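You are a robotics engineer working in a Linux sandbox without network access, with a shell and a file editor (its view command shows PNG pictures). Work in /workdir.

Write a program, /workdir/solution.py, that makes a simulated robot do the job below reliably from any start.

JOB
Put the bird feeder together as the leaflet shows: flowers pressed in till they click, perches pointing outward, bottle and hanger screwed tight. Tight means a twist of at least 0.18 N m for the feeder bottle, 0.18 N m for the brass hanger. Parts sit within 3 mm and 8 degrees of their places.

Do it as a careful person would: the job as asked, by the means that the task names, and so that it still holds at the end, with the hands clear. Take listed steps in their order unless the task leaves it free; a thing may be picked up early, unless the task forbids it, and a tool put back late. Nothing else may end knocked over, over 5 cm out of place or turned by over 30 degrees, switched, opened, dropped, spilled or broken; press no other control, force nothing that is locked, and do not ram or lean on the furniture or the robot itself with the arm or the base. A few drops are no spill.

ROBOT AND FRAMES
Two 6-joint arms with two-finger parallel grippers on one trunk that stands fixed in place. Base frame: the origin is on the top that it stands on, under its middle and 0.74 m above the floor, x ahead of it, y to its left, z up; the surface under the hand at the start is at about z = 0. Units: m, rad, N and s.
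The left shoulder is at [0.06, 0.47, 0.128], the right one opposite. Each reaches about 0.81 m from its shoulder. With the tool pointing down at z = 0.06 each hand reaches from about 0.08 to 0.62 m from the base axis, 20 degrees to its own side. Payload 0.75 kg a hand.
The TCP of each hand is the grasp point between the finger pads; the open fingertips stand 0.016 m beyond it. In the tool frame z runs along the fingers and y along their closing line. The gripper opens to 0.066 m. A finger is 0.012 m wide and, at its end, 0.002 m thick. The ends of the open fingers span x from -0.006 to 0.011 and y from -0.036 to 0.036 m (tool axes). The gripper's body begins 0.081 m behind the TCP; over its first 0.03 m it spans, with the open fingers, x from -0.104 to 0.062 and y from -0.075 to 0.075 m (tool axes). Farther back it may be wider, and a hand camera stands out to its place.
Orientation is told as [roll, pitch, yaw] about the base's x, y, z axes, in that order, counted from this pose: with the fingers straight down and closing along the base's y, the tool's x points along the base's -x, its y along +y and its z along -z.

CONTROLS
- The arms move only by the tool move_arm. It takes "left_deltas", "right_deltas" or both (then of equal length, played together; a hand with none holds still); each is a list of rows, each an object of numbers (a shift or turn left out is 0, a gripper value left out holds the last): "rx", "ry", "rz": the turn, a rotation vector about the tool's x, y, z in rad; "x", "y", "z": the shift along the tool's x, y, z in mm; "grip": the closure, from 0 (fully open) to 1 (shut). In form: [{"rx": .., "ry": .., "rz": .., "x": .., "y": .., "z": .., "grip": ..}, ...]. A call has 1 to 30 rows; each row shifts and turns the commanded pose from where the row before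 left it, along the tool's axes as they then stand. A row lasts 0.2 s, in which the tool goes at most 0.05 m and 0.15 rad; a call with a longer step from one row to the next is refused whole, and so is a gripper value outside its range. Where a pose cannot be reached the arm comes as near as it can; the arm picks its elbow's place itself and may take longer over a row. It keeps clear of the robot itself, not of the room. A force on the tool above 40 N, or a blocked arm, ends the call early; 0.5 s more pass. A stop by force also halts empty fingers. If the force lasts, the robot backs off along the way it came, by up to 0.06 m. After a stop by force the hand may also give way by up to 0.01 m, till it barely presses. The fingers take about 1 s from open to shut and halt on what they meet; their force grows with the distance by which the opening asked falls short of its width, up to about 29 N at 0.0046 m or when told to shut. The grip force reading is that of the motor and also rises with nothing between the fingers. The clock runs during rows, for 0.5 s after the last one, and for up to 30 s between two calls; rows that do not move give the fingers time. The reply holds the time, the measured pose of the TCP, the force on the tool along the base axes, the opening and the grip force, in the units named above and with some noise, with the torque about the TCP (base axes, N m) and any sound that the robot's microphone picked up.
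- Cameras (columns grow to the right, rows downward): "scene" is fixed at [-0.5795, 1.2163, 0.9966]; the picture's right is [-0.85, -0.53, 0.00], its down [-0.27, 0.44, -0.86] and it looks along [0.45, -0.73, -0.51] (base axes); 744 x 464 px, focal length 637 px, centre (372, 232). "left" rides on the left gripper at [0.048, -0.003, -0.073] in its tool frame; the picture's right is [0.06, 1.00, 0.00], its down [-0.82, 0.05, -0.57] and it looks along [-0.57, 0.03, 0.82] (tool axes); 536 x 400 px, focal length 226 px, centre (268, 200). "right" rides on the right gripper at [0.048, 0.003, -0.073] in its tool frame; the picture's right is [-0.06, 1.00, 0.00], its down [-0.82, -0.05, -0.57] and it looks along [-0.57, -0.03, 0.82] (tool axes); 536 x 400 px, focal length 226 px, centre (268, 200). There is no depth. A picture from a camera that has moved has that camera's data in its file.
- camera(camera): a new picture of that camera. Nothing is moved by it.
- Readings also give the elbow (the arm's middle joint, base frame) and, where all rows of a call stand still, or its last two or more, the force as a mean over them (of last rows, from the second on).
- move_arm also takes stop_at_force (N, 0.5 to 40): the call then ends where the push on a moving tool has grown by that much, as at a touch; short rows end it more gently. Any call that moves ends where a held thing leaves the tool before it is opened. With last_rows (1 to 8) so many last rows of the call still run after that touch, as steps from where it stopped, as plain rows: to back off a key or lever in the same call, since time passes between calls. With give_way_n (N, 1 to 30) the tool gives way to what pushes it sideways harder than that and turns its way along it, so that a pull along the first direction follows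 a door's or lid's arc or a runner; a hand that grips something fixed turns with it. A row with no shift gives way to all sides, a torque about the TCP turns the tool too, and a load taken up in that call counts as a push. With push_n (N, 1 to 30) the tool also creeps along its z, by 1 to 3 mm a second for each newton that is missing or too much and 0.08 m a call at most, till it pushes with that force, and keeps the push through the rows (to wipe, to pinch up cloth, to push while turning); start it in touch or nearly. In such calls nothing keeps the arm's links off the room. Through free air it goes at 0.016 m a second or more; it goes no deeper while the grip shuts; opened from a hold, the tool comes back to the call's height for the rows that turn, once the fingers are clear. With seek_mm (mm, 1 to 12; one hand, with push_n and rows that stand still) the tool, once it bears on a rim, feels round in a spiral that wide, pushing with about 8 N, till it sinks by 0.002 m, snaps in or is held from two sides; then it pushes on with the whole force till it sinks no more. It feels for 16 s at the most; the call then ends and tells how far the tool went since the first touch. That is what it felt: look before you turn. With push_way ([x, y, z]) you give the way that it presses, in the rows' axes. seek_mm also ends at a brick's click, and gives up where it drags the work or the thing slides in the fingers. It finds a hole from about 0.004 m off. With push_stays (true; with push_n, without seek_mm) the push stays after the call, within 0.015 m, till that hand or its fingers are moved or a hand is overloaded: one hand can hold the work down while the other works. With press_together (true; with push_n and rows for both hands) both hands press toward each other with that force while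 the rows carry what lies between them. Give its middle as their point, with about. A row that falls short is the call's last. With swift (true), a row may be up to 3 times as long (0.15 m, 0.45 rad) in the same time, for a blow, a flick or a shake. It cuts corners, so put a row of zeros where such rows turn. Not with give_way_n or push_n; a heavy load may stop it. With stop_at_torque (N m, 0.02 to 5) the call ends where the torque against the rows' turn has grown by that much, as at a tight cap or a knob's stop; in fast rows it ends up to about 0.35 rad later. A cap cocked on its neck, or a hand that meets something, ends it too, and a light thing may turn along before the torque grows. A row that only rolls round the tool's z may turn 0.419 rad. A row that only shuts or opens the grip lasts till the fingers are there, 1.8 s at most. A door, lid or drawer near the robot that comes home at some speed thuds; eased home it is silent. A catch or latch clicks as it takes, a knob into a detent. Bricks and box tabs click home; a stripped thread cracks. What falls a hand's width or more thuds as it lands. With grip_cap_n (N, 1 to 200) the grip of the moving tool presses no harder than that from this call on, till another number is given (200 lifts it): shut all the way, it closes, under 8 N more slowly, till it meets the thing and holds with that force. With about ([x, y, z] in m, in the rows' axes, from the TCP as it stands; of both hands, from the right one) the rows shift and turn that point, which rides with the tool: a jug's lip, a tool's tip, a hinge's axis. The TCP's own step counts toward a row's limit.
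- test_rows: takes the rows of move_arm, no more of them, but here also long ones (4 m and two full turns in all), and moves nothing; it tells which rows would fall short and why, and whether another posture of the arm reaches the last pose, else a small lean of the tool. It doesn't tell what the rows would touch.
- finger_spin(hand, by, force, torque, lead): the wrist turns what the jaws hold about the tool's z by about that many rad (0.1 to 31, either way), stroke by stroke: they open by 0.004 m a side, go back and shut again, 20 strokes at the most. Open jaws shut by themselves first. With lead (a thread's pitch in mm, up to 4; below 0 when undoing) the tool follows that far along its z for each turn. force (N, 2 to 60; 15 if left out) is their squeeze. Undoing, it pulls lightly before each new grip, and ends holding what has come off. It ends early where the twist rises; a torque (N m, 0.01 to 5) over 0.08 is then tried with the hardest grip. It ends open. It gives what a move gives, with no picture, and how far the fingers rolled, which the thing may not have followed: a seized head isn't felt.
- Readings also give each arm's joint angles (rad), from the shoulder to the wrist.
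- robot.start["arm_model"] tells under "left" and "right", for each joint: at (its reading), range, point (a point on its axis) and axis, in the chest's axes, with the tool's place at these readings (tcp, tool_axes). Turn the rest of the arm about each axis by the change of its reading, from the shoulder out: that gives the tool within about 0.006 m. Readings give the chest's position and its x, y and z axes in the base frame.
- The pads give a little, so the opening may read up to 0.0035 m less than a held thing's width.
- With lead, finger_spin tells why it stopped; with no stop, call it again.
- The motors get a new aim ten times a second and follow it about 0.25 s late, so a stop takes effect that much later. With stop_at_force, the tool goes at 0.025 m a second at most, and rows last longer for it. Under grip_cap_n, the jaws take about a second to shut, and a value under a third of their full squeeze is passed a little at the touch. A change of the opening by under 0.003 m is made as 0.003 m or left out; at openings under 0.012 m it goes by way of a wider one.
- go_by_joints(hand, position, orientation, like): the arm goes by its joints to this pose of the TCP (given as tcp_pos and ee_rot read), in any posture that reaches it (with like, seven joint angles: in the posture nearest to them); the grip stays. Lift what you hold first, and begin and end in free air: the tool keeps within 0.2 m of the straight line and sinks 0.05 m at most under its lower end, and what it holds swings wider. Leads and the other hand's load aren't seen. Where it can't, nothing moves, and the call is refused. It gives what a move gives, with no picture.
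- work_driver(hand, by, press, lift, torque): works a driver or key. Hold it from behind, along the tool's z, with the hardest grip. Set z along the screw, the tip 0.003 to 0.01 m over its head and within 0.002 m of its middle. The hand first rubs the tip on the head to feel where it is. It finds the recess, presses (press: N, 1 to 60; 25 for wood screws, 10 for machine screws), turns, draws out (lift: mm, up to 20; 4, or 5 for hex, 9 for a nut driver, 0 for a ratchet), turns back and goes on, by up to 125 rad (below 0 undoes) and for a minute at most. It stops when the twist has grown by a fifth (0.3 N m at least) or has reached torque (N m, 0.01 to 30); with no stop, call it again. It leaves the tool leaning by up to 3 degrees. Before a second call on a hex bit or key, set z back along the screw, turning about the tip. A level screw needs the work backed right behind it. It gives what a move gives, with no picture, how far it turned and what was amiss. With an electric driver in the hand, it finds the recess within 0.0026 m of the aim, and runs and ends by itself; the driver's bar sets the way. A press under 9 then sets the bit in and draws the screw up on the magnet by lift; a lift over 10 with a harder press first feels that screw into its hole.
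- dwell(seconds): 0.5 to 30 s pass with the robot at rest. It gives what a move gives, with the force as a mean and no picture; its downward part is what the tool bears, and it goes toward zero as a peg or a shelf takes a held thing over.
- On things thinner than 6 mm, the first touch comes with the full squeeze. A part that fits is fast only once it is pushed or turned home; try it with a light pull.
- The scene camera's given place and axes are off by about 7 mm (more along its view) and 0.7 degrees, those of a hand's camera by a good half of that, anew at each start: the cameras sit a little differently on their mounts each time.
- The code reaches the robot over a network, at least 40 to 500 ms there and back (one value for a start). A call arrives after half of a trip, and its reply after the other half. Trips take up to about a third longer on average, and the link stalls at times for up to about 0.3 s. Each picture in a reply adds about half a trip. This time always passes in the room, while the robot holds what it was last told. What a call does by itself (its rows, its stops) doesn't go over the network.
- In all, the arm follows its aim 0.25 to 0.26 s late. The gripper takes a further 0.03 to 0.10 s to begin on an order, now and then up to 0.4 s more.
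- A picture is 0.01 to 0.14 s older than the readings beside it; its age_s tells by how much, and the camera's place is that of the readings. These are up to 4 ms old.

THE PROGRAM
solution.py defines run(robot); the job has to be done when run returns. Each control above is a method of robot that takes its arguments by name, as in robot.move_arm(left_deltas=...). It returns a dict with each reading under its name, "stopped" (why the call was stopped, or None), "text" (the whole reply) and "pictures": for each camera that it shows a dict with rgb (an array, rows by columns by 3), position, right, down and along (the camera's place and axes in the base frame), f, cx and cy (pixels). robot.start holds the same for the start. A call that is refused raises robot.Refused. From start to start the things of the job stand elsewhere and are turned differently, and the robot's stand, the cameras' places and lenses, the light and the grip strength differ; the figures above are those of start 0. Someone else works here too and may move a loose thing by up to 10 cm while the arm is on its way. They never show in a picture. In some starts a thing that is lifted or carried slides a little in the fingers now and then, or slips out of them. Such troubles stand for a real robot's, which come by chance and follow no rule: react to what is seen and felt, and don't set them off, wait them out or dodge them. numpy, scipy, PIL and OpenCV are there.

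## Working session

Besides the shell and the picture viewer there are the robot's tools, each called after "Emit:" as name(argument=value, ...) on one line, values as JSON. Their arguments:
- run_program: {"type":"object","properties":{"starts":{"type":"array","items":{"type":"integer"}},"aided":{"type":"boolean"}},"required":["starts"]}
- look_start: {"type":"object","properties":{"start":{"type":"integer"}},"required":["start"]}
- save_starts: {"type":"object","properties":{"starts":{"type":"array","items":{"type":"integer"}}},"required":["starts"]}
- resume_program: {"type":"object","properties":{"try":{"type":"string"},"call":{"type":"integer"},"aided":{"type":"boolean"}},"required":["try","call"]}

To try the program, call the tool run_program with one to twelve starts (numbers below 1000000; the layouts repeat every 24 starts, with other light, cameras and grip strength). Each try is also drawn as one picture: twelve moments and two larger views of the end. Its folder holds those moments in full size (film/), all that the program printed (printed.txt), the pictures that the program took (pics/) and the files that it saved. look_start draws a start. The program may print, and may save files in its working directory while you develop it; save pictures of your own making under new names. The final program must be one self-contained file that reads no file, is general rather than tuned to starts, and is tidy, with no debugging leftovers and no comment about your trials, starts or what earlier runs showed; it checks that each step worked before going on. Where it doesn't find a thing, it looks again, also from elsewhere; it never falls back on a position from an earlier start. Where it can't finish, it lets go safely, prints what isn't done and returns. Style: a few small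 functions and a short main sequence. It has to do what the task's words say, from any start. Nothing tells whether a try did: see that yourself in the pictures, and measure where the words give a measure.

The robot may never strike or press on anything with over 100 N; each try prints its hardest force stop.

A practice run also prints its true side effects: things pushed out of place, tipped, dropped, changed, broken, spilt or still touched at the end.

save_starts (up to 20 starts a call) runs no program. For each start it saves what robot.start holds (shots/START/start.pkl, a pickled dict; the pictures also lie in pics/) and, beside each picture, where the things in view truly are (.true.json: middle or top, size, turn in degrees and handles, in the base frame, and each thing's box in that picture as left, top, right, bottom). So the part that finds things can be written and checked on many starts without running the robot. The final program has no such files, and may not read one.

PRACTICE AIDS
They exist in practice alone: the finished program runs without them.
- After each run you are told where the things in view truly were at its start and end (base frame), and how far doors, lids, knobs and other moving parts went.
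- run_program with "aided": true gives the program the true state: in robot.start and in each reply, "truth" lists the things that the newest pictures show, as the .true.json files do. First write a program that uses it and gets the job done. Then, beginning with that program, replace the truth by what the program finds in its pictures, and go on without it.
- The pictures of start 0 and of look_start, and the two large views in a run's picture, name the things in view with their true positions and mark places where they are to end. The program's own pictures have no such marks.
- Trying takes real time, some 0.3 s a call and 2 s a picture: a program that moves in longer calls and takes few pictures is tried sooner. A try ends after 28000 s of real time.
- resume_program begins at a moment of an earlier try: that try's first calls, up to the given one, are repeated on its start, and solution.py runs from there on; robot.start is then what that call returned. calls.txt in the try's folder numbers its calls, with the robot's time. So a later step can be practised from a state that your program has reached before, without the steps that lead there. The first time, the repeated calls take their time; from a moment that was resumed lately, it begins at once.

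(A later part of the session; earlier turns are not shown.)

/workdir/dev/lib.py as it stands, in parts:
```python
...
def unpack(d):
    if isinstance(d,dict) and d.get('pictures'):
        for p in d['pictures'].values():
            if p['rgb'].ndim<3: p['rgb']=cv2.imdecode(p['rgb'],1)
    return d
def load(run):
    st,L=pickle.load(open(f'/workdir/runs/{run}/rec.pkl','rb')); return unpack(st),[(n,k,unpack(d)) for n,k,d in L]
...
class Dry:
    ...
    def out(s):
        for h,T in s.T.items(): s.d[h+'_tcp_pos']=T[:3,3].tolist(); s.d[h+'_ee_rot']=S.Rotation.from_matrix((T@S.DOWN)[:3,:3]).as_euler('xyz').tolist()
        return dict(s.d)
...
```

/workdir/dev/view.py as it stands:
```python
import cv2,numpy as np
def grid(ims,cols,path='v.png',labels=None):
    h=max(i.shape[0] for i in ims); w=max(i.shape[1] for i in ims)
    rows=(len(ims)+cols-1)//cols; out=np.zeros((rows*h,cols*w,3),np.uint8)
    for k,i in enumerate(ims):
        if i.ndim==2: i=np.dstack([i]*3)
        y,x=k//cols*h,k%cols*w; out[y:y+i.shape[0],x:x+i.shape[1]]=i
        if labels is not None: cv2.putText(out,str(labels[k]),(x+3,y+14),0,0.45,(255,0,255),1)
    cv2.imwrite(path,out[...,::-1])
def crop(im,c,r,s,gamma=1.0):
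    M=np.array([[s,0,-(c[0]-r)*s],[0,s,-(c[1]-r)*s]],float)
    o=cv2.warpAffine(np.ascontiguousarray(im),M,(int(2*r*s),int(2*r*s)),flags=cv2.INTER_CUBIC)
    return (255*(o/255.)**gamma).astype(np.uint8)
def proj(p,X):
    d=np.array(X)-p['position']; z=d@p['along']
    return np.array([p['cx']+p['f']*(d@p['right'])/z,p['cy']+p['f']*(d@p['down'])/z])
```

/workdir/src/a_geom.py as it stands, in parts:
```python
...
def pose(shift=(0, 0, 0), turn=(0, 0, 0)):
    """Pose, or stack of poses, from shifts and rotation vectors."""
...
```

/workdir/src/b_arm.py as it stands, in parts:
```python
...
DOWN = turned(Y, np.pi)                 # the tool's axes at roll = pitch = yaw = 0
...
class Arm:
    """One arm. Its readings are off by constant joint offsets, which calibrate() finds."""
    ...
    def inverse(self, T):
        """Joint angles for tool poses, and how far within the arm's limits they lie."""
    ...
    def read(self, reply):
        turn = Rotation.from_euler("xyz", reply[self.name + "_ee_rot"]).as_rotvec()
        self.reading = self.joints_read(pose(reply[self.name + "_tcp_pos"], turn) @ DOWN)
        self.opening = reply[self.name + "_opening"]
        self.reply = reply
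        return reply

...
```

Emit:
run_program(starts=[0,3,4,5,8,9,11,12,13,15,20,22], aided=true)

```text
start 0: the program ran to its end; ended at 275 s after 145 calls; force stops 0; side effects: none; picture: runs/008_start0/film.png
truly, at the start (base frame, m): feeder dish middle [0.391, -0.032, 0.022], turned 87.0 degrees; black perch middle [0.173, -0.101, 0.008], turned -60.0 degrees; black perch middle [0.284, -0.468, 0.008], turned -101.0 degrees; black perch middle [0.497, -0.359, 0.008], turned -51.0 degrees; white seal middle [0.378, 0.235, 0.005], turned -176.0 degrees; green ant moat middle [0.401, 0.117, 0.011], turned 24.0 degrees; yellow flower middle [0.218, 0.056, 0.013], turned 154.0 degrees; yellow flower middle [0.251, -0.002, 0.013], turned 140.0 degrees; yellow flower middle [0.324, 0.301, 0.013], turned 66.0 degrees; yellow flower middle [0.263, 0.15, 0.013], turned -31.0 degrees; feeder bottle middle [0.41, 0.36, 0.029], turned 89.0 degrees; brass hanger middle [0.494, -0.238, 0.009], turned -93.0 degrees; perch holder middle [0.33, -0.235, 0.009], turned -90.0 degrees; flower holder middle [0.207, 0.198, 0.008], turned -68.0 degrees; leaflet middle [0.698, 0.086, 0.133], turned -77.0 degrees
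truly, at the end (base frame, m): feeder dish middle [0.391, -0.032, 0.022], turned 87.0 degrees; black perch middle [0.173, -0.101, 0.008], turned -60.0 degrees; black perch middle [0.284, -0.468, 0.008], turned -101.0 degrees; black perch middle [0.497, -0.359, 0.008], turned -51.0 degrees; white seal middle [0.378, 0.235, 0.005], turned -176.0 degrees; green ant moat middle [0.401, 0.117, 0.011], turned 24.0 degrees; yellow flower middle [0.218, 0.056, 0.013], turned 154.0 degrees; yellow flower middle [0.251, -0.002, 0.013], turned 140.0 degrees; yellow flower middle [0.324, 0.301, 0.013], turned 66.0 degrees; yellow flower middle [0.263, 0.15, 0.013], turned -31.0 degrees; feeder bottle middle [0.41, 0.36, 0.029], turned 89.0 degrees; brass hanger middle [0.494, -0.238, 0.009], turned -93.0 degrees; perch holder middle [0.33, -0.235, 0.009], turned -90.0 degrees; flower holder middle [0.207, 0.198, 0.008], turned -68.0 degrees; leaflet middle [0.698, 0.086, 0.133], turned -77.0 degrees
[0, 0, 0, 0, 0, 0]
calls 145 pics 26 t 275.1 cpu 54

start 3: the program ran to its end; ended at 321 s after 146 calls; force stops 0; side effects: none; picture: runs/008_start3/film.png
truly, at the start (base frame, m): feeder dish middle [0.159, -0.135, 0.022], turned 12.0 degrees; black perch middle [0.53, -0.232, 0.008], turned 113.0 degrees; black perch middle [0.452, -0.559, 0.008], turned -111.0 degrees; black perch middle [0.182, -0.372, 0.008], turned 131.0 degrees; black perch middle [0.382, -0.026, 0.008], turned -35.0 degrees; white seal middle [0.547, 0.047, 0.005], turned 96.0 degrees; green ant moat middle [0.392, 0.285, 0.011], turned -11.0 degrees; yellow flower middle [0.314, -0.093, 0.013], turned 11.0 degrees; yellow flower middle [0.502, 0.292, 0.013], turned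 77.0 degrees; yellow flower middle [0.443, 0.073, 0.013], turned 126.0 degrees; yellow flower middle [0.225, 0.198, 0.013], turned 164.0 degrees; feeder bottle middle [0.257, 0.319, 0.029], turned 105.0 degrees; brass hanger middle [0.134, -0.291, 0.009], turned -163.0 degrees; perch holder middle [0.33, -0.335, 0.009], turned -90.0 degrees
truly, at the end (base frame, m): feeder dish middle [0.159, -0.135, 0.022], turned 12.0 degrees; black perch middle [0.53, -0.232, 0.008], turned 113.0 degrees; black perch middle [0.452, -0.559, 0.008], turned -111.0 degrees; black perch middle [0.182, -0.372, 0.008], turned 131.0 degrees; black perch middle [0.382, -0.026, 0.008], turned -35.0 degrees; white seal middle [0.547, 0.047, 0.005], turned 96.0 degrees; green ant moat middle [0.392, 0.285, 0.011], turned -11.0 degrees; yellow flower middle [0.314, -0.093, 0.013], turned 11.0 degrees; yellow flower middle [0.502, 0.292, 0.013], turned 77.0 degrees; yellow flower middle [0.443, 0.073, 0.013], turned 126.0 degrees; yellow flower middle [0.225, 0.198, 0.013], turned 164.0 degrees; feeder bottle middle [0.257, 0.319, 0.029], turned 105.0 degrees; brass hanger middle [0.134, -0.291, 0.009], turned -163.0 degrees; perch holder middle [0.33, -0.335, 0.009], turned -90.0 degrees; flower holder middle [0.28, 0.11, 0.008], turned -90.0 degrees; leaflet middle [0.735, -0.074, 0.133], turned -93.0 degrees
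[0, 0, 0, 0, 0, 2]
calls 146 pics 26 t 319.6 cpu 42

start 4: the program ran to its end; ended at 503 s after 199 calls; force stops 0; side effects: none; picture: runs/008_start4/film.png
truly, at the start (base frame, m): feeder dish middle [0.308, -0.006, 0.022], turned -20.0 degrees; black perch middle [0.442, -0.406, 0.008], turned 131.0 degrees; black perch middle [0.486, -0.184, 0.008], turned -87.0 degrees; black perch middle [0.14, -0.278, 0.023], turned 37.0 degrees; black perch middle [0.343, -0.337, 0.015], turned -179.0 degrees; white seal middle [0.191, 0.234, 0.005], turned -76.0 degrees; green ant moat middle [0.079, 0.281, 0.011], turned -44.0 degrees; yellow flower middle [0.435, 0.194, 0.013], turned 156.0 degrees; yellow flower middle [0.474, 0.148, 0.013], turned 33.0 degrees; yellow flower middle [0.468, 0.239, 0.013], turned 49.0 degrees; yellow flower middle [0.527, 0.361, 0.013], turned -152.0 degrees; feeder bottle middle [0.259, 0.447, 0.029], turned 41.0 degrees; brass hanger middle [0.203, -0.434, 0.009], turned 11.0 degrees; perch holder middle [0.247, -0.254, 0.009], turned -66.0 degrees; flower holder middle [0.359, 0.264, 0.008], turned -114.0 degrees; leaflet middle [0.712, 0.075, 0.133], turned -98.0 degrees
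truly, at the end (base frame, m): feeder dish middle [0.225, 0.003, 0.022], turned -21.0 degrees; black perch middle [0.442, -0.406, 0.008], turned 131.0 degrees; black perch middle [0.486, -0.184, 0.008], turned -87.0 degrees; black perch middle [0.14, -0.278, 0.023], turned 37.0 degrees; black perch middle [0.343, -0.337, 0.015], turned -179.0 degrees; white seal middle [0.191, 0.234, 0.005], turned -76.0 degrees; green ant moat middle [0.079, 0.281, 0.011], turned -44.0 degrees; yellow flower middle [0.435, 0.194, 0.013], turned 156.0 degrees; yellow flower middle [0.474, 0.148, 0.013], turned 33.0 degrees; yellow flower middle [0.468, 0.239, 0.013], turned 49.0 degrees; yellow flower middle [0.527, 0.361, 0.013], turned -152.0 degrees; feeder bottle middle [0.259, 0.447, 0.029], turned 41.0 degrees; brass hanger middle [0.203, -0.434, 0.009], turned 11.0 degrees; perch holder middle [0.247, -0.254, 0.009], turned -66.0 degrees; flower holder middle [0.359, 0.264, 0.008], turned -114.0 degrees
[0, 0, 0, 0, 0, 0]
calls 199 pics 48 t 502.4 cpu 105

start 5: the program ran to its end; ended at 289 s after 144 calls; force stops 0; side effects: none; picture: runs/008_start5/film.png
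truly, at the start (base frame, m): feeder dish middle [0.452, 0.1, 0.022], turned 158.0 degrees; black perch middle [0.545, -0.245, 0.008], turned -61.0 degrees; black perch middle [0.193, -0.156, 0.015], turned 52.0 degrees; black perch middle [0.456, -0.081, 0.008], turned 166.0 degrees; black perch middle [0.19, -0.318, 0.008], turned -138.0 degrees; white seal middle [0.411, 0.33, 0.005], turned -112.0 degrees; green ant moat middle [0.223, 0.52, 0.011], turned 120.0 degrees; yellow flower middle [0.523, 0.282, 0.013], turned -33.0 degrees; yellow flower middle [0.106, 0.214, 0.013], turned 51.0 degrees; yellow flower middle [0.269, 0.131, 0.013], turned -159.0 degrees; yellow flower middle [0.181, 0.351, 0.013], turned 87.0 degrees; feeder bottle middle [0.466, 0.489, 0.029], turned -35.0 degrees; brass hanger middle [0.322, -0.386, 0.009], turned 11.0 degrees; perch holder middle [0.306, -0.142, 0.009], turned -95.0 degrees; flower holder middle [0.28, 0.31, 0.008], turned -90.0 degrees; leaflet middle [0.706, 0.113, 0.133], turned -89.0 degrees
truly, at the end (base frame, m): feeder dish middle [0.452, 0.1, 0.022], turned 158.0 degrees; black perch middle [0.545, -0.245, 0.008], turned -61.0 degrees; black perch middle [0.193, -0.156, 0.015], turned 52.0 degrees; black perch middle [0.456, -0.081, 0.008], turned 166.0 degrees; black perch middle [0.19, -0.318, 0.008], turned -138.0 degrees; white seal middle [0.411, 0.33, 0.005], turned -112.0 degrees; green ant moat middle [0.223, 0.52, 0.011], turned 120.0 degrees; yellow flower middle [0.523, 0.282, 0.013], turned -33.0 degrees; yellow flower middle [0.106, 0.214, 0.013], turned 51.0 degrees; yellow flower middle [0.269, 0.131, 0.013], turned -159.0 degrees; yellow flower middle [0.181, 0.351, 0.013], turned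 87.0 degrees; feeder bottle middle [0.466, 0.489, 0.029], turned -35.0 degrees; brass hanger middle [0.322, -0.386, 0.009], turned 11.0 degrees; perch holder middle [0.306, -0.142, 0.009], turned -95.0 degrees; flower holder middle [0.28, 0.31, 0.008], turned -90.0 degrees
[0, 0, 0, 0, 0, 0]
calls 144 pics 26 t 288.9 cpu 41

start 8: the program ran to its end; ended at 106 s after 50 calls; force stops 0; side effects: none; picture: runs/008_start8/film.png
truly, at the start (base frame, m): feeder dish middle [0.193, -0.07, 0.022], turned 84.0 degrees; black perch middle [0.064, -0.303, 0.008], turned 108.0 degrees; black perch middle [0.17, -0.311, 0.023], turned -42.0 degrees; black perch middle [0.374, -0.441, 0.008], turned 33.0 degrees; black perch middle [0.361, -0.074, 0.008], turned 78.0 degrees; white seal middle [0.384, -0.002, 0.005], turned 32.0 degrees; green ant moat middle [0.437, 0.274, 0.011], turned -155.0 degrees; yellow flower middle [0.155, 0.275, 0.013], turned -78.0 degrees; yellow flower middle [0.371, 0.172, 0.013], turned -177.0 degrees; yellow flower middle [0.053, 0.085, 0.013], turned -93.0 degrees; yellow flower middle [0.368, 0.113, 0.013], turned -107.0 degrees; feeder bottle middle [0.041, 0.279, 0.029], turned 85.0 degrees; brass hanger middle [0.538, -0.197, 0.009], turned -128.0 degrees; flower holder middle [0.23, 0.16, 0.008], turned -90.0 degrees; perch holder middle [0.274, -0.282, 0.009], turned -90.0 degrees; leaflet middle [0.624, 0.074, 0.133], turned -88.0 degrees
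truly, at the end (base frame, m): feeder dish middle [0.193, -0.07, 0.022], turned 84.0 degrees; black perch middle [0.064, -0.303, 0.008], turned 108.0 degrees; black perch middle [0.17, -0.311, 0.023], turned -42.0 degrees; black perch middle [0.374, -0.441, 0.008], turned 33.0 degrees; black perch middle [0.361, -0.074, 0.008], turned 78.0 degrees; white seal middle [0.384, -0.002, 0.005], turned 32.0 degrees; yellow flower middle [0.155, 0.275, 0.013], turned -78.0 degrees; yellow flower middle [0.371, 0.172, 0.013], turned -177.0 degrees; yellow flower middle [0.053, 0.085, 0.013], turned -93.0 degrees; yellow flower middle [0.368, 0.113, 0.013], turned -107.0 degrees; feeder bottle middle [0.041, 0.279, 0.029], turned 85.0 degrees; brass hanger middle [0.538, -0.197, 0.009], turned -128.0 degrees; perch holder middle [0.274, -0.282, 0.009], turned -90.0 degrees; flower holder middle [0.23, 0.16, 0.008], turned -90.0 degrees
ns)["stopped"]:
       ~~~~~~~~~^^^^^^^^^^^^^^^^^^^^^^^^^^^
  File "solution.py", line 195, in rows
    return self.read(self.robot.move_arm(**{self.name + "_deltas": rows}, **options))
                     ~~~~~~~~~~~~~~~~~~~^^^^^^^^^^^^^^^^^^^^^^^^^^^^^^^^^^^^^^^^^^^^
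  File "solution.py", line 940, in g
    try: d = f(**k)
             ~^^^^^
           ~~~~~~~~~~~~^^
Refused: row 7 steps farther than a row can; nothing moved

calls 50 pics 19 t 105.5 cpu 9

start 9: the program ran to its end; ended at 272 s after 145 calls; force stops 0; side effects: none; picture: runs/008_start9/film.png
truly, at the start (base frame, m): feeder dish middle [0.445, 0.11, 0.022], turned -179.0 degrees; black perch middle [0.396, -0.087, 0.017], turned -165.0 degrees; black perch middle [0.163, -0.031, 0.008], turned -24.0 degrees; black perch middle [0.547, -0.169, 0.008], turned 179.0 degrees; black perch middle [0.278, -0.29, 0.008], turned 25.0 degrees; white seal middle [0.571, 0.337, 0.005], turned 70.0 degrees; green ant moat middle [0.286, 0.375, 0.011], turned -14.0 degrees; yellow flower middle [0.504, 0.305, 0.013], turned -57.0 degrees; yellow flower middle [0.164, 0.047, 0.013], turned 37.0 degrees; yellow flower middle [0.414, 0.252, 0.013], turned 157.0 degrees; yellow flower middle [0.266, 0.023, 0.013], turned -179.0 degrees; feeder bottle middle [0.066, 0.246, 0.029], turned 62.0 degrees; brass hanger middle [0.191, -0.206, 0.009], turned 10.0 degrees; perch holder middle [0.315, -0.11, 0.009], turned -96.0 degrees; flower holder middle [0.28, 0.26, 0.008], turned -90.0 degrees; leaflet middle [0.737, 0.02, 0.133], turned -91.0 degrees
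truly, at the end (base frame, m): feeder dish middle [0.445, 0.11, 0.022], turned -179.0 degrees; black perch middle [0.396, -0.087, 0.017], turned -165.0 degrees; black perch middle [0.163, -0.031, 0.008], turned -24.0 degrees; black perch middle [0.547, -0.169, 0.008], turned 179.0 degrees; black perch middle [0.278, -0.29, 0.008], turned 25.0 degrees; white seal middle [0.571, 0.337, 0.005], turned 70.0 degrees; green ant moat middle [0.286, 0.375, 0.011], turned -14.0 degrees; yellow flower middle [0.504, 0.305, 0.013], turned -57.0 degrees; yellow flower middle [0.164, 0.047, 0.013], turned 37.0 degrees; yellow flower middle [0.414, 0.252, 0.013], turned 157.0 degrees; yellow flower middle [0.266, 0.023, 0.013], turned -179.0 degrees; feeder bottle middle [0.066, 0.246, 0.029], turned 62.0 degrees; brass hanger middle [0.191, -0.206, 0.009], turned 10.0 degrees; perch holder middle [0.315, -0.11, 0.009], turned -96.0 degrees; flower holder middle [0.28, 0.26, 0.008], turned -90.0 degrees
[0, 0, 0, 0, 0, 0]
calls 145 pics 26 t 271.8 cpu 53

start 11: the program ran to its end; ended at 284 s after 144 calls; force stops 0; side effects: none; picture: runs/008_start11/film.png
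truly, at the start (base frame, m): feeder dish middle [0.405, 0.062, 0.022], turned -5.0 degrees; black perch middle [0.162, -0.284, 0.008], turned -91.0 degrees; black perch middle [0.17, -0.375, 0.008], turned -154.0 degrees; black perch middle [0.462, -0.147, 0.008], turned -103.0 degrees; black perch middle [0.314, -0.278, 0.008], turned 0.0 degrees; white seal middle [0.407, 0.574, 0.005], turned 107.0 degrees; green ant moat middle [0.201, 0.52, 0.011], turned 178.0 degrees; yellow flower middle [0.405, 0.48, 0.013], turned -173.0 degrees; yellow flower middle [0.278, 0.408, 0.013], turned 138.0 degrees; yellow flower middle [0.484, 0.334, 0.013], turned -77.0 degrees; yellow flower middle [0.119, 0.336, 0.013], turned 75.0 degrees; feeder bottle middle [0.488, 0.25, 0.029], turned 173.0 degrees; brass hanger middle [0.157, -0.201, 0.009], turned -45.0 degrees; perch holder middle [0.33, -0.135, 0.009], turned -90.0 degrees; flower holder middle [0.28, 0.31, 0.008], turned -90.0 degrees
truly, at the end (base frame, m): feeder dish middle [0.405, 0.062, 0.022], turned -5.0 degrees; black perch middle [0.162, -0.284, 0.008], turned -91.0 degrees; black perch middle [0.462, -0.147, 0.008], turned -103.0 degrees; white seal middle [0.407, 0.574, 0.005], turned 107.0 degrees; green ant moat middle [0.201, 0.52, 0.011], turned 178.0 degrees; yellow flower middle [0.405, 0.48, 0.013], turned -173.0 degrees; yellow flower middle [0.278, 0.408, 0.013], turned 138.0 degrees; yellow flower middle [0.484, 0.334, 0.013], turned -77.0 degrees; yellow flower middle [0.119, 0.336, 0.013], turned 75.0 degrees; feeder bottle middle [0.488, 0.25, 0.029], turned 173.0 degrees; brass hanger middle [0.157, -0.201, 0.009], turned -45.0 degrees; perch holder middle [0.33, -0.135, 0.009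], turned -90.0 degrees; flower holder middle [0.28, 0.31, 0.008], turned -90.0 degrees
[0, 0, 0, 0, 0, 0]
calls 144 pics 26 t 283.1 cpu 45

start 12: the program ran to its end; ended at 313 s after 147 calls; force stops 0; side effects: none; picture: runs/008_start12/film.png
truly, at the start (base frame, m): feeder dish middle [0.325, 0.048, 0.022], turned 18.0 degrees; black perch middle [0.326, -0.37, 0.008], turned -21.0 degrees; black perch middle [0.08, -0.113, 0.008], turned -158.0 degrees; black perch middle [0.132, -0.336, 0.008], turned 149.0 degrees; black perch middle [0.42, -0.206, 0.008], turned 45.0 degrees; white seal middle [0.076, 0.17, 0.005], turned -57.0 degrees; green ant moat middle [0.22, 0.438, 0.011], turned -103.0 degrees; yellow flower middle [0.508, 0.27, 0.013], turned -16.0 degrees; yellow flower middle [0.426, 0.259, 0.013], turned -114.0 degrees; yellow flower middle [0.363, 0.217, 0.013], turned 21.0 degrees; yellow flower middle [0.118, -0.012, 0.013], turned 89.0 degrees; feeder bottle middle [0.364, 0.464, 0.029], turned -155.0 degrees; brass hanger middle [0.239, -0.432, 0.009], turned 179.0 degrees; perch holder middle [0.28, -0.185, 0.009], turned -90.0 degrees; flower holder middle [0.23, 0.26, 0.008], turned -90.0 degrees; leaflet middle [0.59, -0.077, 0.133], turned -80.0 degrees
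truly, at the end (base frame, m): feeder dish middle [0.325, 0.048, 0.022], turned 18.0 degrees; black perch middle [0.326, -0.37, 0.008], turned -21.0 degrees; black perch middle [0.08, -0.113, 0.008], turned -158.0 degrees; black perch middle [0.132, -0.336, 0.008], turned 149.0 degrees; black perch middle [0.42, -0.206, 0.008], turned 45.0 degrees; white seal middle [0.076, 0.17, 0.005], turned -57.0 degrees; green ant moat middle [0.22, 0.438, 0.011], turned -103.0 degrees; yellow flower middle [0.508, 0.27, 0.013], turned -16.0 degrees; yellow flower middle [0.426, 0.259, 0.013], turned -114.0 degrees; yellow flower middle [0.363, 0.217, 0.013], turned 21.0 degrees; yellow flower middle [0.118, -0.012, 0.013], turned 89.0 degrees; feeder bottle middle [0.364, 0.464, 0.029], turned -155.0 degrees; brass hanger middle [0.239, -0.432, 0.009], turned 179.0 degrees; perch holder middle [0.28, -0.185, 0.009], turned -90.0 degrees; flower holder middle [0.23, 0.26, 0.008], turned -90.0 degrees; leaflet middle [0.59, -0.077, 0.133], turned -80.0 degrees
[0, 0, 0, 0, 0, 0]
calls 147 pics 26 t 311.2 cpu 48

start 13: the program ran to its end; ended at 295 s after 147 calls; force stops 0; side effects: none; picture: runs/008_start13/film.png
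truly, at the start (base frame, m): feeder dish middle [0.328, -0.096, 0.022], turned 64.0 degrees; black perch middle [0.15, -0.136, 0.008], turned -67.0 degrees; black perch middle [0.529, -0.294, 0.008], turned 41.0 degrees; black perch middle [0.201, -0.472, 0.008], turned -116.0 degrees; black perch middle [0.159, -0.333, 0.008], turned -169.0 degrees; white seal middle [0.375, 0.317, 0.005], turned 149.0 degrees; green ant moat middle [0.108, 0.075, 0.011], turned -135.0 degrees; yellow flower middle [0.213, 0.136, 0.013], turned -137.0 degrees; yellow flower middle [0.117, 0.29, 0.013], turned -146.0 degrees; yellow flower middle [0.263, 0.192, 0.013], turned -175.0 degrees; yellow flower middle [0.497, -0.167, 0.013], turned 91.0 degrees; feeder bottle middle [0.552, 0.185, 0.029], turned 5.0 degrees; brass hanger middle [0.403, -0.46, 0.009], turned -73.0 degrees; perch holder middle [0.33, -0.335, 0.009], turned -90.0 degrees; flower holder middle [0.355, 0.122, 0.008], turned -97.0 degrees
truly, at the end (base frame, m): feeder dish middle [0.328, -0.096, 0.022], turned 64.0 degrees; black perch middle [0.15, -0.136, 0.008], turned -67.0 degrees; black perch middle [0.529, -0.294, 0.008], turned 41.0 degrees; black perch middle [0.201, -0.472, 0.008], turned -116.0 degrees; black perch middle [0.159, -0.333, 0.008], turned -169.0 degrees; white seal middle [0.375, 0.317, 0.005], turned 149.0 degrees; green ant moat middle [0.108, 0.075, 0.011], turned -135.0 degrees; yellow flower middle [0.213, 0.136, 0.013], turned -137.0 degrees; yellow flower middle [0.117, 0.29, 0.013], turned -146.0 degrees; yellow flower middle [0.263, 0.192, 0.013], turned -175.0 degrees; yellow flower middle [0.497, -0.167, 0.013], turned 91.0 degrees; feeder bottle middle [0.552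, 0.185, 0.029], turned 5.0 degrees; brass hanger middle [0.403, -0.46, 0.009], turned -73.0 degrees; perch holder middle [0.33, -0.335, 0.009], turned -90.0 degrees; flower holder middle [0.355, 0.122, 0.008], turned -97.0 degrees; leaflet middle [0.704, -0.14, 0.133], turned -93.0 degrees
[0, 0, 0, 0, 0, 1]
calls 147 pics 26 t 293.4 cpu 51

start 15: the program ran to its end; ended at 286 s after 145 calls; force stops 0; side effects: none; picture: runs/008_start15/film.png
truly, at the start (base frame, m): feeder dish middle [0.401, -0.002, 0.022], turned -3.0 degrees; black perch middle [0.525, -0.138, 0.008], turned 55.0 degrees; black perch middle [0.109, -0.248, 0.008], turned -29.0 degrees; black perch middle [0.144, -0.148, 0.008], turned -116.0 degrees; black perch middle [0.182, -0.299, 0.008], turned -76.0 degrees; white seal middle [0.424, 0.216, 0.005], turned -88.0 degrees; green ant moat middle [0.514, 0.174, 0.011], turned 118.0 degrees; yellow flower middle [0.386, 0.134, 0.013], turned -75.0 degrees; yellow flower middle [0.147, 0.186, 0.013], turned -116.0 degrees; yellow flower middle [0.423, 0.282, 0.013], turned 38.0 degrees; yellow flower middle [0.443, 0.183, 0.009], turned 15.0 degrees; feeder bottle middle [0.448, 0.395, 0.029], turned -160.0 degrees; brass hanger middle [0.257, -0.441, 0.009], turned -46.0 degrees; flower holder middle [0.28, 0.21, 0.008], turned -90.0 degrees; perch holder middle [0.33, -0.235, 0.009], turned -90.0 degrees; leaflet middle [0.689, 0.053, 0.133], turned -93.0 degrees
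truly, at the end (base frame, m): feeder dish middle [0.401, -0.002, 0.022], turned -3.0 degrees; black perch middle [0.525, -0.138, 0.008], turned 55.0 degrees; black perch middle [0.109, -0.248, 0.008], turned -29.0 degrees; black perch middle [0.144, -0.148, 0.008], turned -116.0 degrees; black perch middle [0.182, -0.299, 0.008], turned -76.0 degrees; white seal middle [0.424, 0.216, 0.005], turned -88.0 degrees; green ant moat middle [0.514, 0.174, 0.011], turned 118.0 degrees; yellow flower middle [0.386, 0.134, 0.013], turned -75.0 degrees; yellow flower middle [0.147, 0.186, 0.013], turned -116.0 degrees; yellow flower middle [0.423, 0.282, 0.013], turned 38.0 degrees; yellow flower middle [0.443, 0.183, 0.009], turned 15.0 degrees; feeder bottle middle [0.448, 0.395, 0.029], turned -160.0 degrees; brass hanger middle [0.257, -0.441, 0.009], turned -46.0 degrees; perch holder middle [0.33, -0.235, 0.009], turned -90.0 degrees; flower holder middle [0.28, 0.21, 0.008], turned -90.0 degrees; leaflet middle [0.689, 0.053, 0.133], turned -93.0 degrees
[0, 0, 0, 0, 0, 0]
calls 145 pics 26 t 285.2 cpu 50

start 20: the program ran to its end; ended at 296 s after 148 calls; force stops 0; side effects: none; picture: runs/008_start20/film.png
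truly, at the start (base frame, m): feeder dish middle [0.48, -0.007, 0.022], turned -51.0 degrees; black perch middle [0.348, -0.298, 0.019], turned 79.0 degrees; black perch middle [0.182, 0.092, 0.008], turned 131.0 degrees; black perch middle [0.15, -0.335, 0.008], turned -91.0 degrees; black perch middle [0.225, -0.292, 0.008], turned -78.0 degrees; white seal middle [0.421, 0.179, 0.005], turned -109.0 degrees; green ant moat middle [0.291, 0.482, 0.011], turned -49.0 degrees; yellow flower middle [0.301, 0.077, 0.013], turned 169.0 degrees; yellow flower middle [0.289, -0.113, 0.013], turned 136.0 degrees; yellow flower middle [0.183, 0.197, 0.013], turned -86.0 degrees; yellow flower middle [0.424, 0.184, 0.009], turned 34.0 degrees; feeder bottle middle [0.463, 0.313, 0.029], turned 15.0 degrees; brass hanger middle [0.341, -0.421, 0.009], turned 3.0 degrees; flower holder middle [0.28, 0.21, 0.008], turned -90.0 degrees; perch holder middle [0.368, -0.229, 0.009], turned -86.0 degrees; leaflet middle [0.741, 0.021, 0.133], turned -89.0 degrees
truly, at the end (base frame, m): feeder dish middle [0.48, -0.007, 0.022], turned -51.0 degrees; black perch middle [0.348, -0.298, 0.019], turned 79.0 degrees; black perch middle [0.182, 0.092, 0.008], turned 131.0 degrees; black perch middle [0.15, -0.335, 0.008], turned -91.0 degrees; black perch middle [0.225, -0.292, 0.008], turned -78.0 degrees; white seal middle [0.421, 0.179, 0.005], turned -109.0 degrees; green ant moat middle [0.291, 0.482, 0.011], turned -49.0 degrees; yellow flower middle [0.301, 0.077, 0.013], turned 169.0 degrees; yellow flower middle [0.289, -0.113, 0.013], turned 136.0 degrees; yellow flower middle [0.183, 0.197, 0.013], turned -86.0 degrees; yellow flower middle [0.424, 0.184, 0.009],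 turned 34.0 degrees; feeder bottle middle [0.463, 0.313, 0.029], turned 15.0 degrees; brass hanger middle [0.341, -0.421, 0.009], turned 3.0 degrees; perch holder middle [0.368, -0.229, 0.009], turned -86.0 degrees; flower holder middle [0.28, 0.21, 0.008], turned -90.0 degrees
[0, 0, 0, 0, 0, 0]
calls 148 pics 26 t 295.6 cpu 53

start 22: the program did not end by itself; ended at 119 s after 58 calls; force stops 0; side effects: none; picture: runs/008_start22/film.png
truly, at the start (base frame, m): feeder dish middle [0.422, 0.064, 0.022], turned 169.0 degrees; black perch middle [0.064, 0.09, 0.008], turned -132.0 degrees; black perch middle [0.147, 0.102, 0.008], turned -175.0 degrees; black perch middle [0.453, -0.144, 0.008], turned 123.0 degrees; black perch middle [0.253, -0.236, 0.015], turned 167.0 degrees; white seal middle [0.243, 0.196, 0.005], turned -157.0 degrees; green ant moat middle [0.203, 0.491, 0.011], turned -83.0 degrees; yellow flower middle [0.452, 0.348, 0.013], turned 86.0 degrees; yellow flower middle [0.502, 0.304, 0.013], turned -70.0 degrees; yellow flower middle [0.327, 0.366, 0.013], turned -138.0 degrees; yellow flower middle [0.349, 0.237, 0.013], turned -2.0 degrees; feeder bottle middle [0.331, 0.525, 0.029], turned -1.0 degrees; brass hanger middle [0.098, -0.154, 0.009], turned 31.0 degrees; perch holder middle [0.28, -0.135, 0.009], turned -90.0 degrees; flower holder middle [0.23, 0.31, 0.008], turned -90.0 degrees; leaflet middle [0.671, 0.039, 0.133], turned -97.0 degrees
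truly, at the end (base frame, m): feeder dish middle [0.422, 0.064, 0.022], turned 169.0 degrees; black perch middle [0.064, 0.09, 0.008], turned -132.0 degrees; black perch middle [0.147, 0.102, 0.008], turned -175.0 degrees; black perch middle [0.453, -0.144, 0.008], turned 123.0 degrees; black perch middle [0.253, -0.236, 0.015], turned 167.0 degrees; white seal middle [0.243, 0.196, 0.005], turned -157.0 degrees; green ant moat middle [0.203, 0.491, 0.011], turned -83.0 degrees; yellow flower middle [0.452, 0.348, 0.013], turned 86.0 degrees; yellow flower middle [0.502, 0.304, 0.013], turned -70.0 degrees; yellow flower middle [0.327, 0.366, 0.013], turned -138.0 degrees; yellow flower middle [0.349, 0.237, 0.013], turned -2.0 degrees; feeder bottle middle [0.331, 0.525, 0.029], turned -1.0 degrees; brass hanger middle [0.098, -0.154, 0.009], turned 31.0 degrees; perch holder middle [0.28, -0.135, 0.009], turned -90.0 degrees; flower holder middle [0.23, 0.31, 0.008], turned -90.0 degrees; leaflet middle [0.671, 0.039, 0.133], turned -97.0 degrees
```

```bash
ls /workdir/runs
```

```text
002_start1
004_start0
005_start20
005_start4
006_start15
006_start20
006_start4
006_start9
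007_start2
007_start26
007_start30
007_start6
008_start0
008_start11
008_start12
008_start13
008_start15
008_start20
008_start22
008_start3
008_start4
008_start5
008_start8
008_start9
```

```bash
cd /workdir; ls runs/008_start22; cat runs/008_start22/printed.txt | tail; tail -3 runs/008_start22/calls.txt | cut -c1-300; head -60 runs/008_start0/out.txt; du -sh runs/008_start0; df -h . | tail -1
```

```text
calls.txt
film
film.png
out.txt
pics
printed.txt
solution.py
56 115.5 s camera
57 119.3 s move_arm
58 119.4 s camera
left [-27.854   8.482  -3.772  76.598   0.937  36.028] [ 3.624  0.104 -1.003]
right [-11.259   5.887  -5.464  20.918  26.225   5.614] [ 0.729 -0.355  4.093]
dish [388.804 -30.603  22.696] 0.0 0
bottle [408.667 362.113  28.428] 88.23996801061442 92.69696814865249
moat [399.75  118.261  10.387] 1.223105933324171 150.90423291231565
seal [378.608 232.609   4.072] 0.712675062832141 74.04859734293399
flower [215.439  56.953  12.535] 0.07179974056508463 58.19125370737383
flower [248.752  -1.677  12.576] 0.11555131066345213 49.03923438200322
flower [260.44  150.128  12.583] 0.14715723656257484 44.59566337926816
flower [323.045 303.307  12.509] 0.08186913526467324 23.3980881335932
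hanger [ 488.034 -236.085    9.526] 107.21646232251788 46.057353495744195
perch [169.632 -98.912   8.167] 25.952743526791053 76.7776094744315
perch [ 279.514 -467.824    8.144] 26.38851965788457 39.54531019009742
perch [ 493.391 -358.105    8.119] 26.600260726210788 39.88120702669008
perch [  68.917 -258.373    8.131] 26.428067214471582 37.242358884985705
travel [-2.534  1.43  -0.811]
   0.02 0 [-2.519  0.086 -2.288] [ -0.275   0.305   8.307 -13.58   -3.821  17.579] [1.8, -1.1, 6.7]
   0.02 1 [-0.522  0.739 -0.349] [-0.982 -0.077 -0.1    4.248  4.495 -6.891] [0.1, 1.3, -8.9]
   0.02 2 [ 0.994 -0.161  0.167] [-0.225  0.107 -0.344  4.573 -3.805 -5.867] [-1.3, 2.5, -1.7]
   0.01 0 [-0.413 -0.732  1.09 ] [ -4.544  -0.028  -4.974   9.419   5.034 -10.399] [0.3, -1.1, 7.1]
   0.01 1 [ 0.792  0.083 -0.341] [ 3.812  1.116  0.754 -7.403 -2.346  8.372] [5.5, -4.8, 2.1]
   0.01 2 [ 0.49  -1.292  3.204] [ -1.295  -0.02  -12.038   3.919  12.435  -1.359] [0.1, 0.1, -10.3]
   0 0 [ 1.582 -0.225 -0.458] [ 1.964  6.468 -8.38   3.686  7.219  2.838] [1.8, 0.2, 6.6]
   0 1 [-0.569  0.724 -3.037] [  3.206   4.441   4.814 -10.3    -2.15   12.932] [11.9, -12.1, -1.3]
   0 2 [-0.51   0.355  0.316] [ 0.712 -3.457  4.383 -4.309 -3.33   5.033] [1.5, 1.2, -9.9]
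   0 0 [-1.148 -0.976  0.604] [-1.895 -0.532 -0.908 -4.785  1.31   0.54 ] [-3.0, 6.0, -0.4]
   0 1 [ 1.535  1.415 -1.769] [ 2.733  0.202  6.352  4.338 -9.705 -8.209] [2.1, -4.2, 4.9]
   0 2 [-0.381 -1.164  1.318] [-4.852 -1.691 -2.203  7.138 -1.249 -4.707] [-1.6, 2.7, -6.7]
travel [-0.387  0.155 -0.325]
   0.02 0 [-1.746 -0.524  0.22 ] [-1.039 -1.612  0.645 -6.805  0.794 -3.857] [1.0, -4.1, 6.7]
   0.02 1 [-0.551 -0.166 -0.414] [-0.383  1.025 -0.656 -2.029  1.221  2.929] [-8.8, 15.7, -0.7]
   0.02 2 [0.94  0.234 0.092] [ 2.506  1.103 -2.478 -1.47   1.036  3.171] [5.7, -12.4, -2.7]
   0.01 0 [1.549 0.408 0.098] [ 0.552  0.272  0.523  6.938 -2.048  0.42 ] [2.5, -3.5, 5.7]
   0.01 1 [-1.449 -0.852 -0.012] [-0.367 -0.593 -0.568 -7.884 -0.19   0.58 ] [0.2, 1.9, -8.1]
   0.01 2 [-1.599  0.909 -2.55 ] [-0.667  0.139  7.958 -3.675 -2.188 -8.065] [3.1, -5.5, 4.8]
   0 0 [ 0.271 -0.939  2.158] [ 1.208 -3.214 -3.022 -3.957 -1.416  2.265] [8.7, -17.7, -1.3]
   0 1 [-0.292  0.108  1.045] [-1.121 -3.28   2.258  1.774 -0.926  2.092] [1.5, -2.4, 6.2]
   0 2 [-0.192  0.115 -0.472] [-0.614  0.091  1.672  0.963 -0.893  2.041] [-7.1, 12.6, -1.3]
   0 0 [-0.681 -0.525  0.342] [-2.33  -1.137  0.994  1.551 -1.202 -1.057] [11.5, -20.1, 0.2]
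   0 1 [-1.437  0.599  0.449] [-2.697 -0.742  0.338  1.248  6.41  -1.333] [-10.3, 18.5, -2.9]
   0 2 [ 0.035  0.194 -0.76 ] [-0.368  4.196 -3.911  1.374  5.441 -0.212] [-10.4, 18.5, -3.2]
travel [ 2.218  0.176 -0.332]
   0.02 0 [ 2.677  1.536 -0.113] [ 6.684 -1.828  3.032  1.998 -6.149  4.822] [1.0, -0.2, 4.5]
   0.02 1 [-1.501 -1.327  0.911] [-3.443 -1.189 -1.393 -3.38   1.224 -5.555] [-8.5, 12.4, -3.5]
   0.02 2 [ 1.83   1.366 -0.704] [ 4.329  2.664 -1.404  3.106  2.035  1.693] [-2.5, 0.6, 4.3]
   0.01 0 [ 1.373 -1.022  2.312] [-0.558  1.165 -9.876  4.058  6.638 -0.48 ] [1.9, -1.1, 5.9]
   0.01 1 [ 0.143  0.024 -0.214] [-0.051  1.325 -1.152  0.862  1.29   2.424] [9.7, -12.6, 0.7]
   0.01 2 [-0.821  1.238 -0.684] [-0.766 -1.984  4.933  2.181 -0.05   1.408] [10.6, -13.1, 1.0]
   0 0 [ 0.694 -2.437  1.935] [-1.062 -1.799 -3.728 -2.926 -5.995 -0.976] [0.3, 0.1, -6.7]
   0 1 [-1.562  0.581  0.269] [-1.523 -1.237  0.537 -1.422  6.277 -2.213] [-0.2, -0.7, 3.2]
   0 2 [-0.418  1.236  0.548] [-1.058 -1.483 -0.333  4.781  6.691 -2.657] [-9.1, 10.2, -1.1]
   0 0 [ 0.284 -0.29  -1.466] [ 1.873  2.119  2.56  -4.021 -5.956  6.329] [-3.7, 3.0, 1.4]
   0 1 [-0.267 -1.54  -0.315] [-3.194  2.267 -1.881  0.602 -2.87  -1.309] [-0.6, 1.1, -8.0]
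   0 2 [ 0.312 -0.509 -0.641] [ 0.612  1.315  0.659 -1.798 -4.039 -1.214] [9.5, -13.8, -0.9]
travel [ 0.425  0.039 -1.14 ]
   0.02 0 [-0.48   0.775 -0.093] [ 1.837 -1.533  2.409  2.723 -4.416  3.517] [2.4, -0.3, 7.4]
   0.02 1 [ 0.975 -2.6    0.234] [ -7.873  -0.781  -0.959  -2.924   6.708 -11.549] [-9.6, -6.2, -4.3]
   0.02 2 [ 0.894 -1.103 -0.068] [-5.662  1.416 -1.308  1.046  2.723 -4.885] [3.1, 0.7, 7.7]
   0.01 0 [ 0.045 -0.141  0.481] [-0.47  -0.343 -1.589 -0.343  2.955  3.813] [2.2, 0.8, 7.5]
   0.01 1 [-0.438  0.835 -0.636] [ 3.817  1.358  1.086 -0.78  -3.358  2.932] [0.7, 0.6, 6.2]
22M	runs/008_start0
/dev/vda        252G  2.4G   79G   3% /
```

```bash
cd /workdir; cat > /tmp/f2.py <<'E'
import sys,time; sys.path.insert(0,'/workdir/dev')
from lib import *
from sol import *
def trace(run):
    st,L=pickle.load(open(f'/workdir/runs/{run}/rec.pkl','rb')); r=types.SimpleNamespace(start=unpack(st)); A={h:Arm(r,h) for h in('left','right')}; C={}; out=[]
    for i,(n,k,d) in enumerate(L):
        if n=='go_by_joints':
            h=k['hand']; C[h]=pose(k['position'],Rotation.from_euler('xyz',k['orientation']).as_rotvec())@DOWN; A[h].read(d)
        elif n=='move_arm' and isinstance(d,dict):
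            h='left' if 'left_deltas' in k else 'right'; a=A[h]; q0=a.reading; c0=a.inverse(C[h])[0]; cs=[]
            for row in k[h+'_deltas']: C[h]=C[h]@pose([row.get(x,0)/1000 for x in'xyz'],[row.get('r'+x,0) for x in'xyz']); cs.append(a.inverse(C[h])[0])
            a.read(d); out.append((i,h,q0,c0,a.reading,np.array(cs),d))
    return out
if __name__=='__main__':
  T=trace('008_start0')
  for j in range(6):
    print('joint',j,' (e before, cmd step, moved, e after)')
    print(' | '.join(f'{(q0-c0)[j]*1000:.0f} {(cs[-1]-c0)[j]*1000:+.0f} {(q-q0)[j]*1000:+.1f} {(q-cs[-1])[j]*1000:.1f}' for i,h,q0,c0,q,cs,d in T[62:88]))
E
python /tmp/f2.py
```

```text
joint 0  (e before, cmd step, moved, e after)
4 +13 +7.8 -0.4 | -0 -13 -8.5 3.9 | 4 +5 +0.5 -0.4 | -0 -2 -0.7 0.7 | 1 +3 +0.5 -1.5 | -1 +1 -0.5 -3.0 | -3 +2 +0.5 -4.0 | -4 +3 +4.4 -2.2 | -2 -8 -5.1 0.7 | 1 +6 +3.8 -1.6 | -2 +921 +928.5 5.6 | 8 +665 +652.0 -4.5 | -5 +12 +14.3 -1.9 | -2 -7 -9.7 -4.2 | -4 +6 +2.2 -7.5 | -8 +4 +3.9 -8.0 | -8 +0 +4.3 -4.2 | -4 -4 +2.0 1.6 | 2 -8 -3.5 6.3 | 6 -5 -6.1 5.0 | 5 +11 +8.1 2.6 | 3 -5 -6.7 1.4 | 1 +2 +1.4 0.5 | 0 +2 +1.8 0.2 | 0 +302 +293.8 -8.5 | -8 +3 +0.9 -10.3
joint 1  (e before, cmd step, moved, e after)
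-2 +1 +3.9 0.2 | 0 +6 +7.6 1.4 | 1 -33 +0.2 35.1 | 35 -1 -3.3 33.1 | 33 -0 -2.2 31.2 | 31 +32 +0.6 0.2 | 0 +1 -0.2 -1.3 | -1 +1 +2.9 0.8 | 1 -33 +0.1 33.5 | 33 -2 -1.0 34.8 | 35 -501 -509.4 26.2 | 16 +99 +80.2 -2.8 | -3 +26 +24.0 -4.6 | -5 +2 +0.8 -5.4 | -5 +1 +2.2 -4.0 | -4 +21 +21.2 -4.3 | -4 -2 +1.7 -0.8 | -1 -28 -5.9 20.8 | 21 +30 +9.3 0.4 | 0 -25 -3.9 21.5 | 22 -1 -2.4 19.8 | 20 +33 +7.3 -5.8 | -6 +6 +7.5 -4.6 | -5 -26 -0.1 21.3 | 21 -227 -230.7 17.3 | 17 +54 +34.5 -1.8
joint 2  (e before, cmd step, moved, e after)
16 +12 -0.0 3.8 | 4 +24 +14.6 -6.1 | -6 +10 +8.7 -7.2 | -7 +1 +6.1 -2.3 | -2 -20 -5.4 12.1 | 12 +18 +4.3 -1.8 | -2 -14 -0.9 11.7 | 12 +15 +3.9 0.8 | 1 -14 -4.4 9.9 | 10 +11 +2.5 1.4 | 1 -104 -106.4 -0.9 | 13 +516 +504.2 1.2 | 1 +48 +46.2 -0.6 | -1 -22 -3.4 18.0 | 18 +20 -0.3 -1.9 | -2 +16 +14.8 -3.5 | -3 +2 +2.7 -2.4 | -2 -22 -4.7 14.4 | 14 +20 +0.6 -5.4 | -5 +3 +9.3 1.0 | 1 -20 -6.0 14.8 | 15 -12 -8.5 17.9 | 18 -3 -4.7 16.3 | 16 +17 -0.5 -1.1 | -1 +97 +94.7 -3.0 | -3 +49 +43.7 -8.2
joint 3  (e before, cmd step, moved, e after)
1 +8 +6.5 -1.3 | -1 -6 +0.3 4.7 | 5 -4 -3.2 5.5 | 6 -1 +1.3 7.7 | 8 -2 -5.2 4.8 | 5 +9 +1.5 -2.7 | -3 +1 +6.2 2.1 | 2 -8 -8.9 0.8 | 1 +3 +4.6 2.7 | 3 +1 -2.4 -1.0 | -1 +69 +69.3 -0.4 | -4 +163 +161.8 -5.3 | -5 +5 +6.5 -3.3 | -3 -12 -5.6 3.1 | 3 +9 +4.0 -2.2 | -2 +3 +2.9 -2.6 | -3 -0 -0.4 -3.0 | -3 +0 -1.6 -4.9 | -5 +3 +4.3 -3.4 | -3 -8 -2.3 2.3 | 2 +7 -0.5 -4.7 | -5 +1 +5.1 -0.1 | -0 -7 -6.4 0.5 | 1 +2 -1.8 -3.7 | -4 -199 -189.4 5.8 | 6 -3 -6.7 2.1
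joint 4  (e before, cmd step, moved, e after)
-1 -3 +0.8 2.9 | 3 -34 -27.7 9.5 | 10 -7 -5.3 10.8 | 11 -1 -1.3 10.8 | 11 -1 -6.8 4.8 | 5 +12 +12.3 5.0 | 5 -6 +0.4 11.5 | 11 -7 -12.8 5.5 | 6 +6 +3.1 2.1 | 2 +3 -1.2 -1.9 | -2 +675 +688.8 11.4 | 1 -756 -756.4 -0.4 | -0 -75 -71.2 3.1 | 3 +15 +11.1 -0.8 | -1 -11 -4.0 5.8 | 6 -40 -37.2 8.8 | 9 -3 -6.3 5.4 | 5 +10 +4.9 0.7 | 1 -6 -0.9 5.7 | 6 +1 -2.3 2.7 | 3 +4 +3.9 2.7 | 3 -6 -4.8 3.9 | 4 +3 +0.6 1.4 | 1 +1 +0.6 0.8 | 1 +34 +35.5 2.5 | 3 -88 -77.8 12.6
joint 5  (e before, cmd step, moved, e after)
2 +12 +7.2 -2.0 | -2 -8 -3.6 1.9 | 2 +4 +2.9 0.4 | 0 -4 -1.0 3.3 | 3 -1 -1.5 2.4 | 2 +3 -1.2 -1.8 | -2 +2 -0.4 -4.5 | -4 +4 +10.6 1.9 | 2 -7 -7.6 1.1 | 1 +1 +0.1 0.6 | 1 +2391 +2395.2 5.1 | 11 -706 -713.6 3.4 | 3 +7 +4.5 0.8 | 1 -8 -15.1 -6.5 | -7 +10 +6.7 -9.9 | -10 -9 +0.0 -1.2 | -1 -4 -0.9 1.7 | 2 -3 +2.2 6.9 | 7 -8 -7.2 7.5 | 7 -1 -5.3 2.7 | 3 +17 +17.1 2.4 | 2 -9 -12.1 -1.0 | -1 +3 +2.8 -0.8 | -1 +1 +0.9 -0.8 | -1 +840 +829.0 -11.9 | -12 +7 +6.6 -12.1
```

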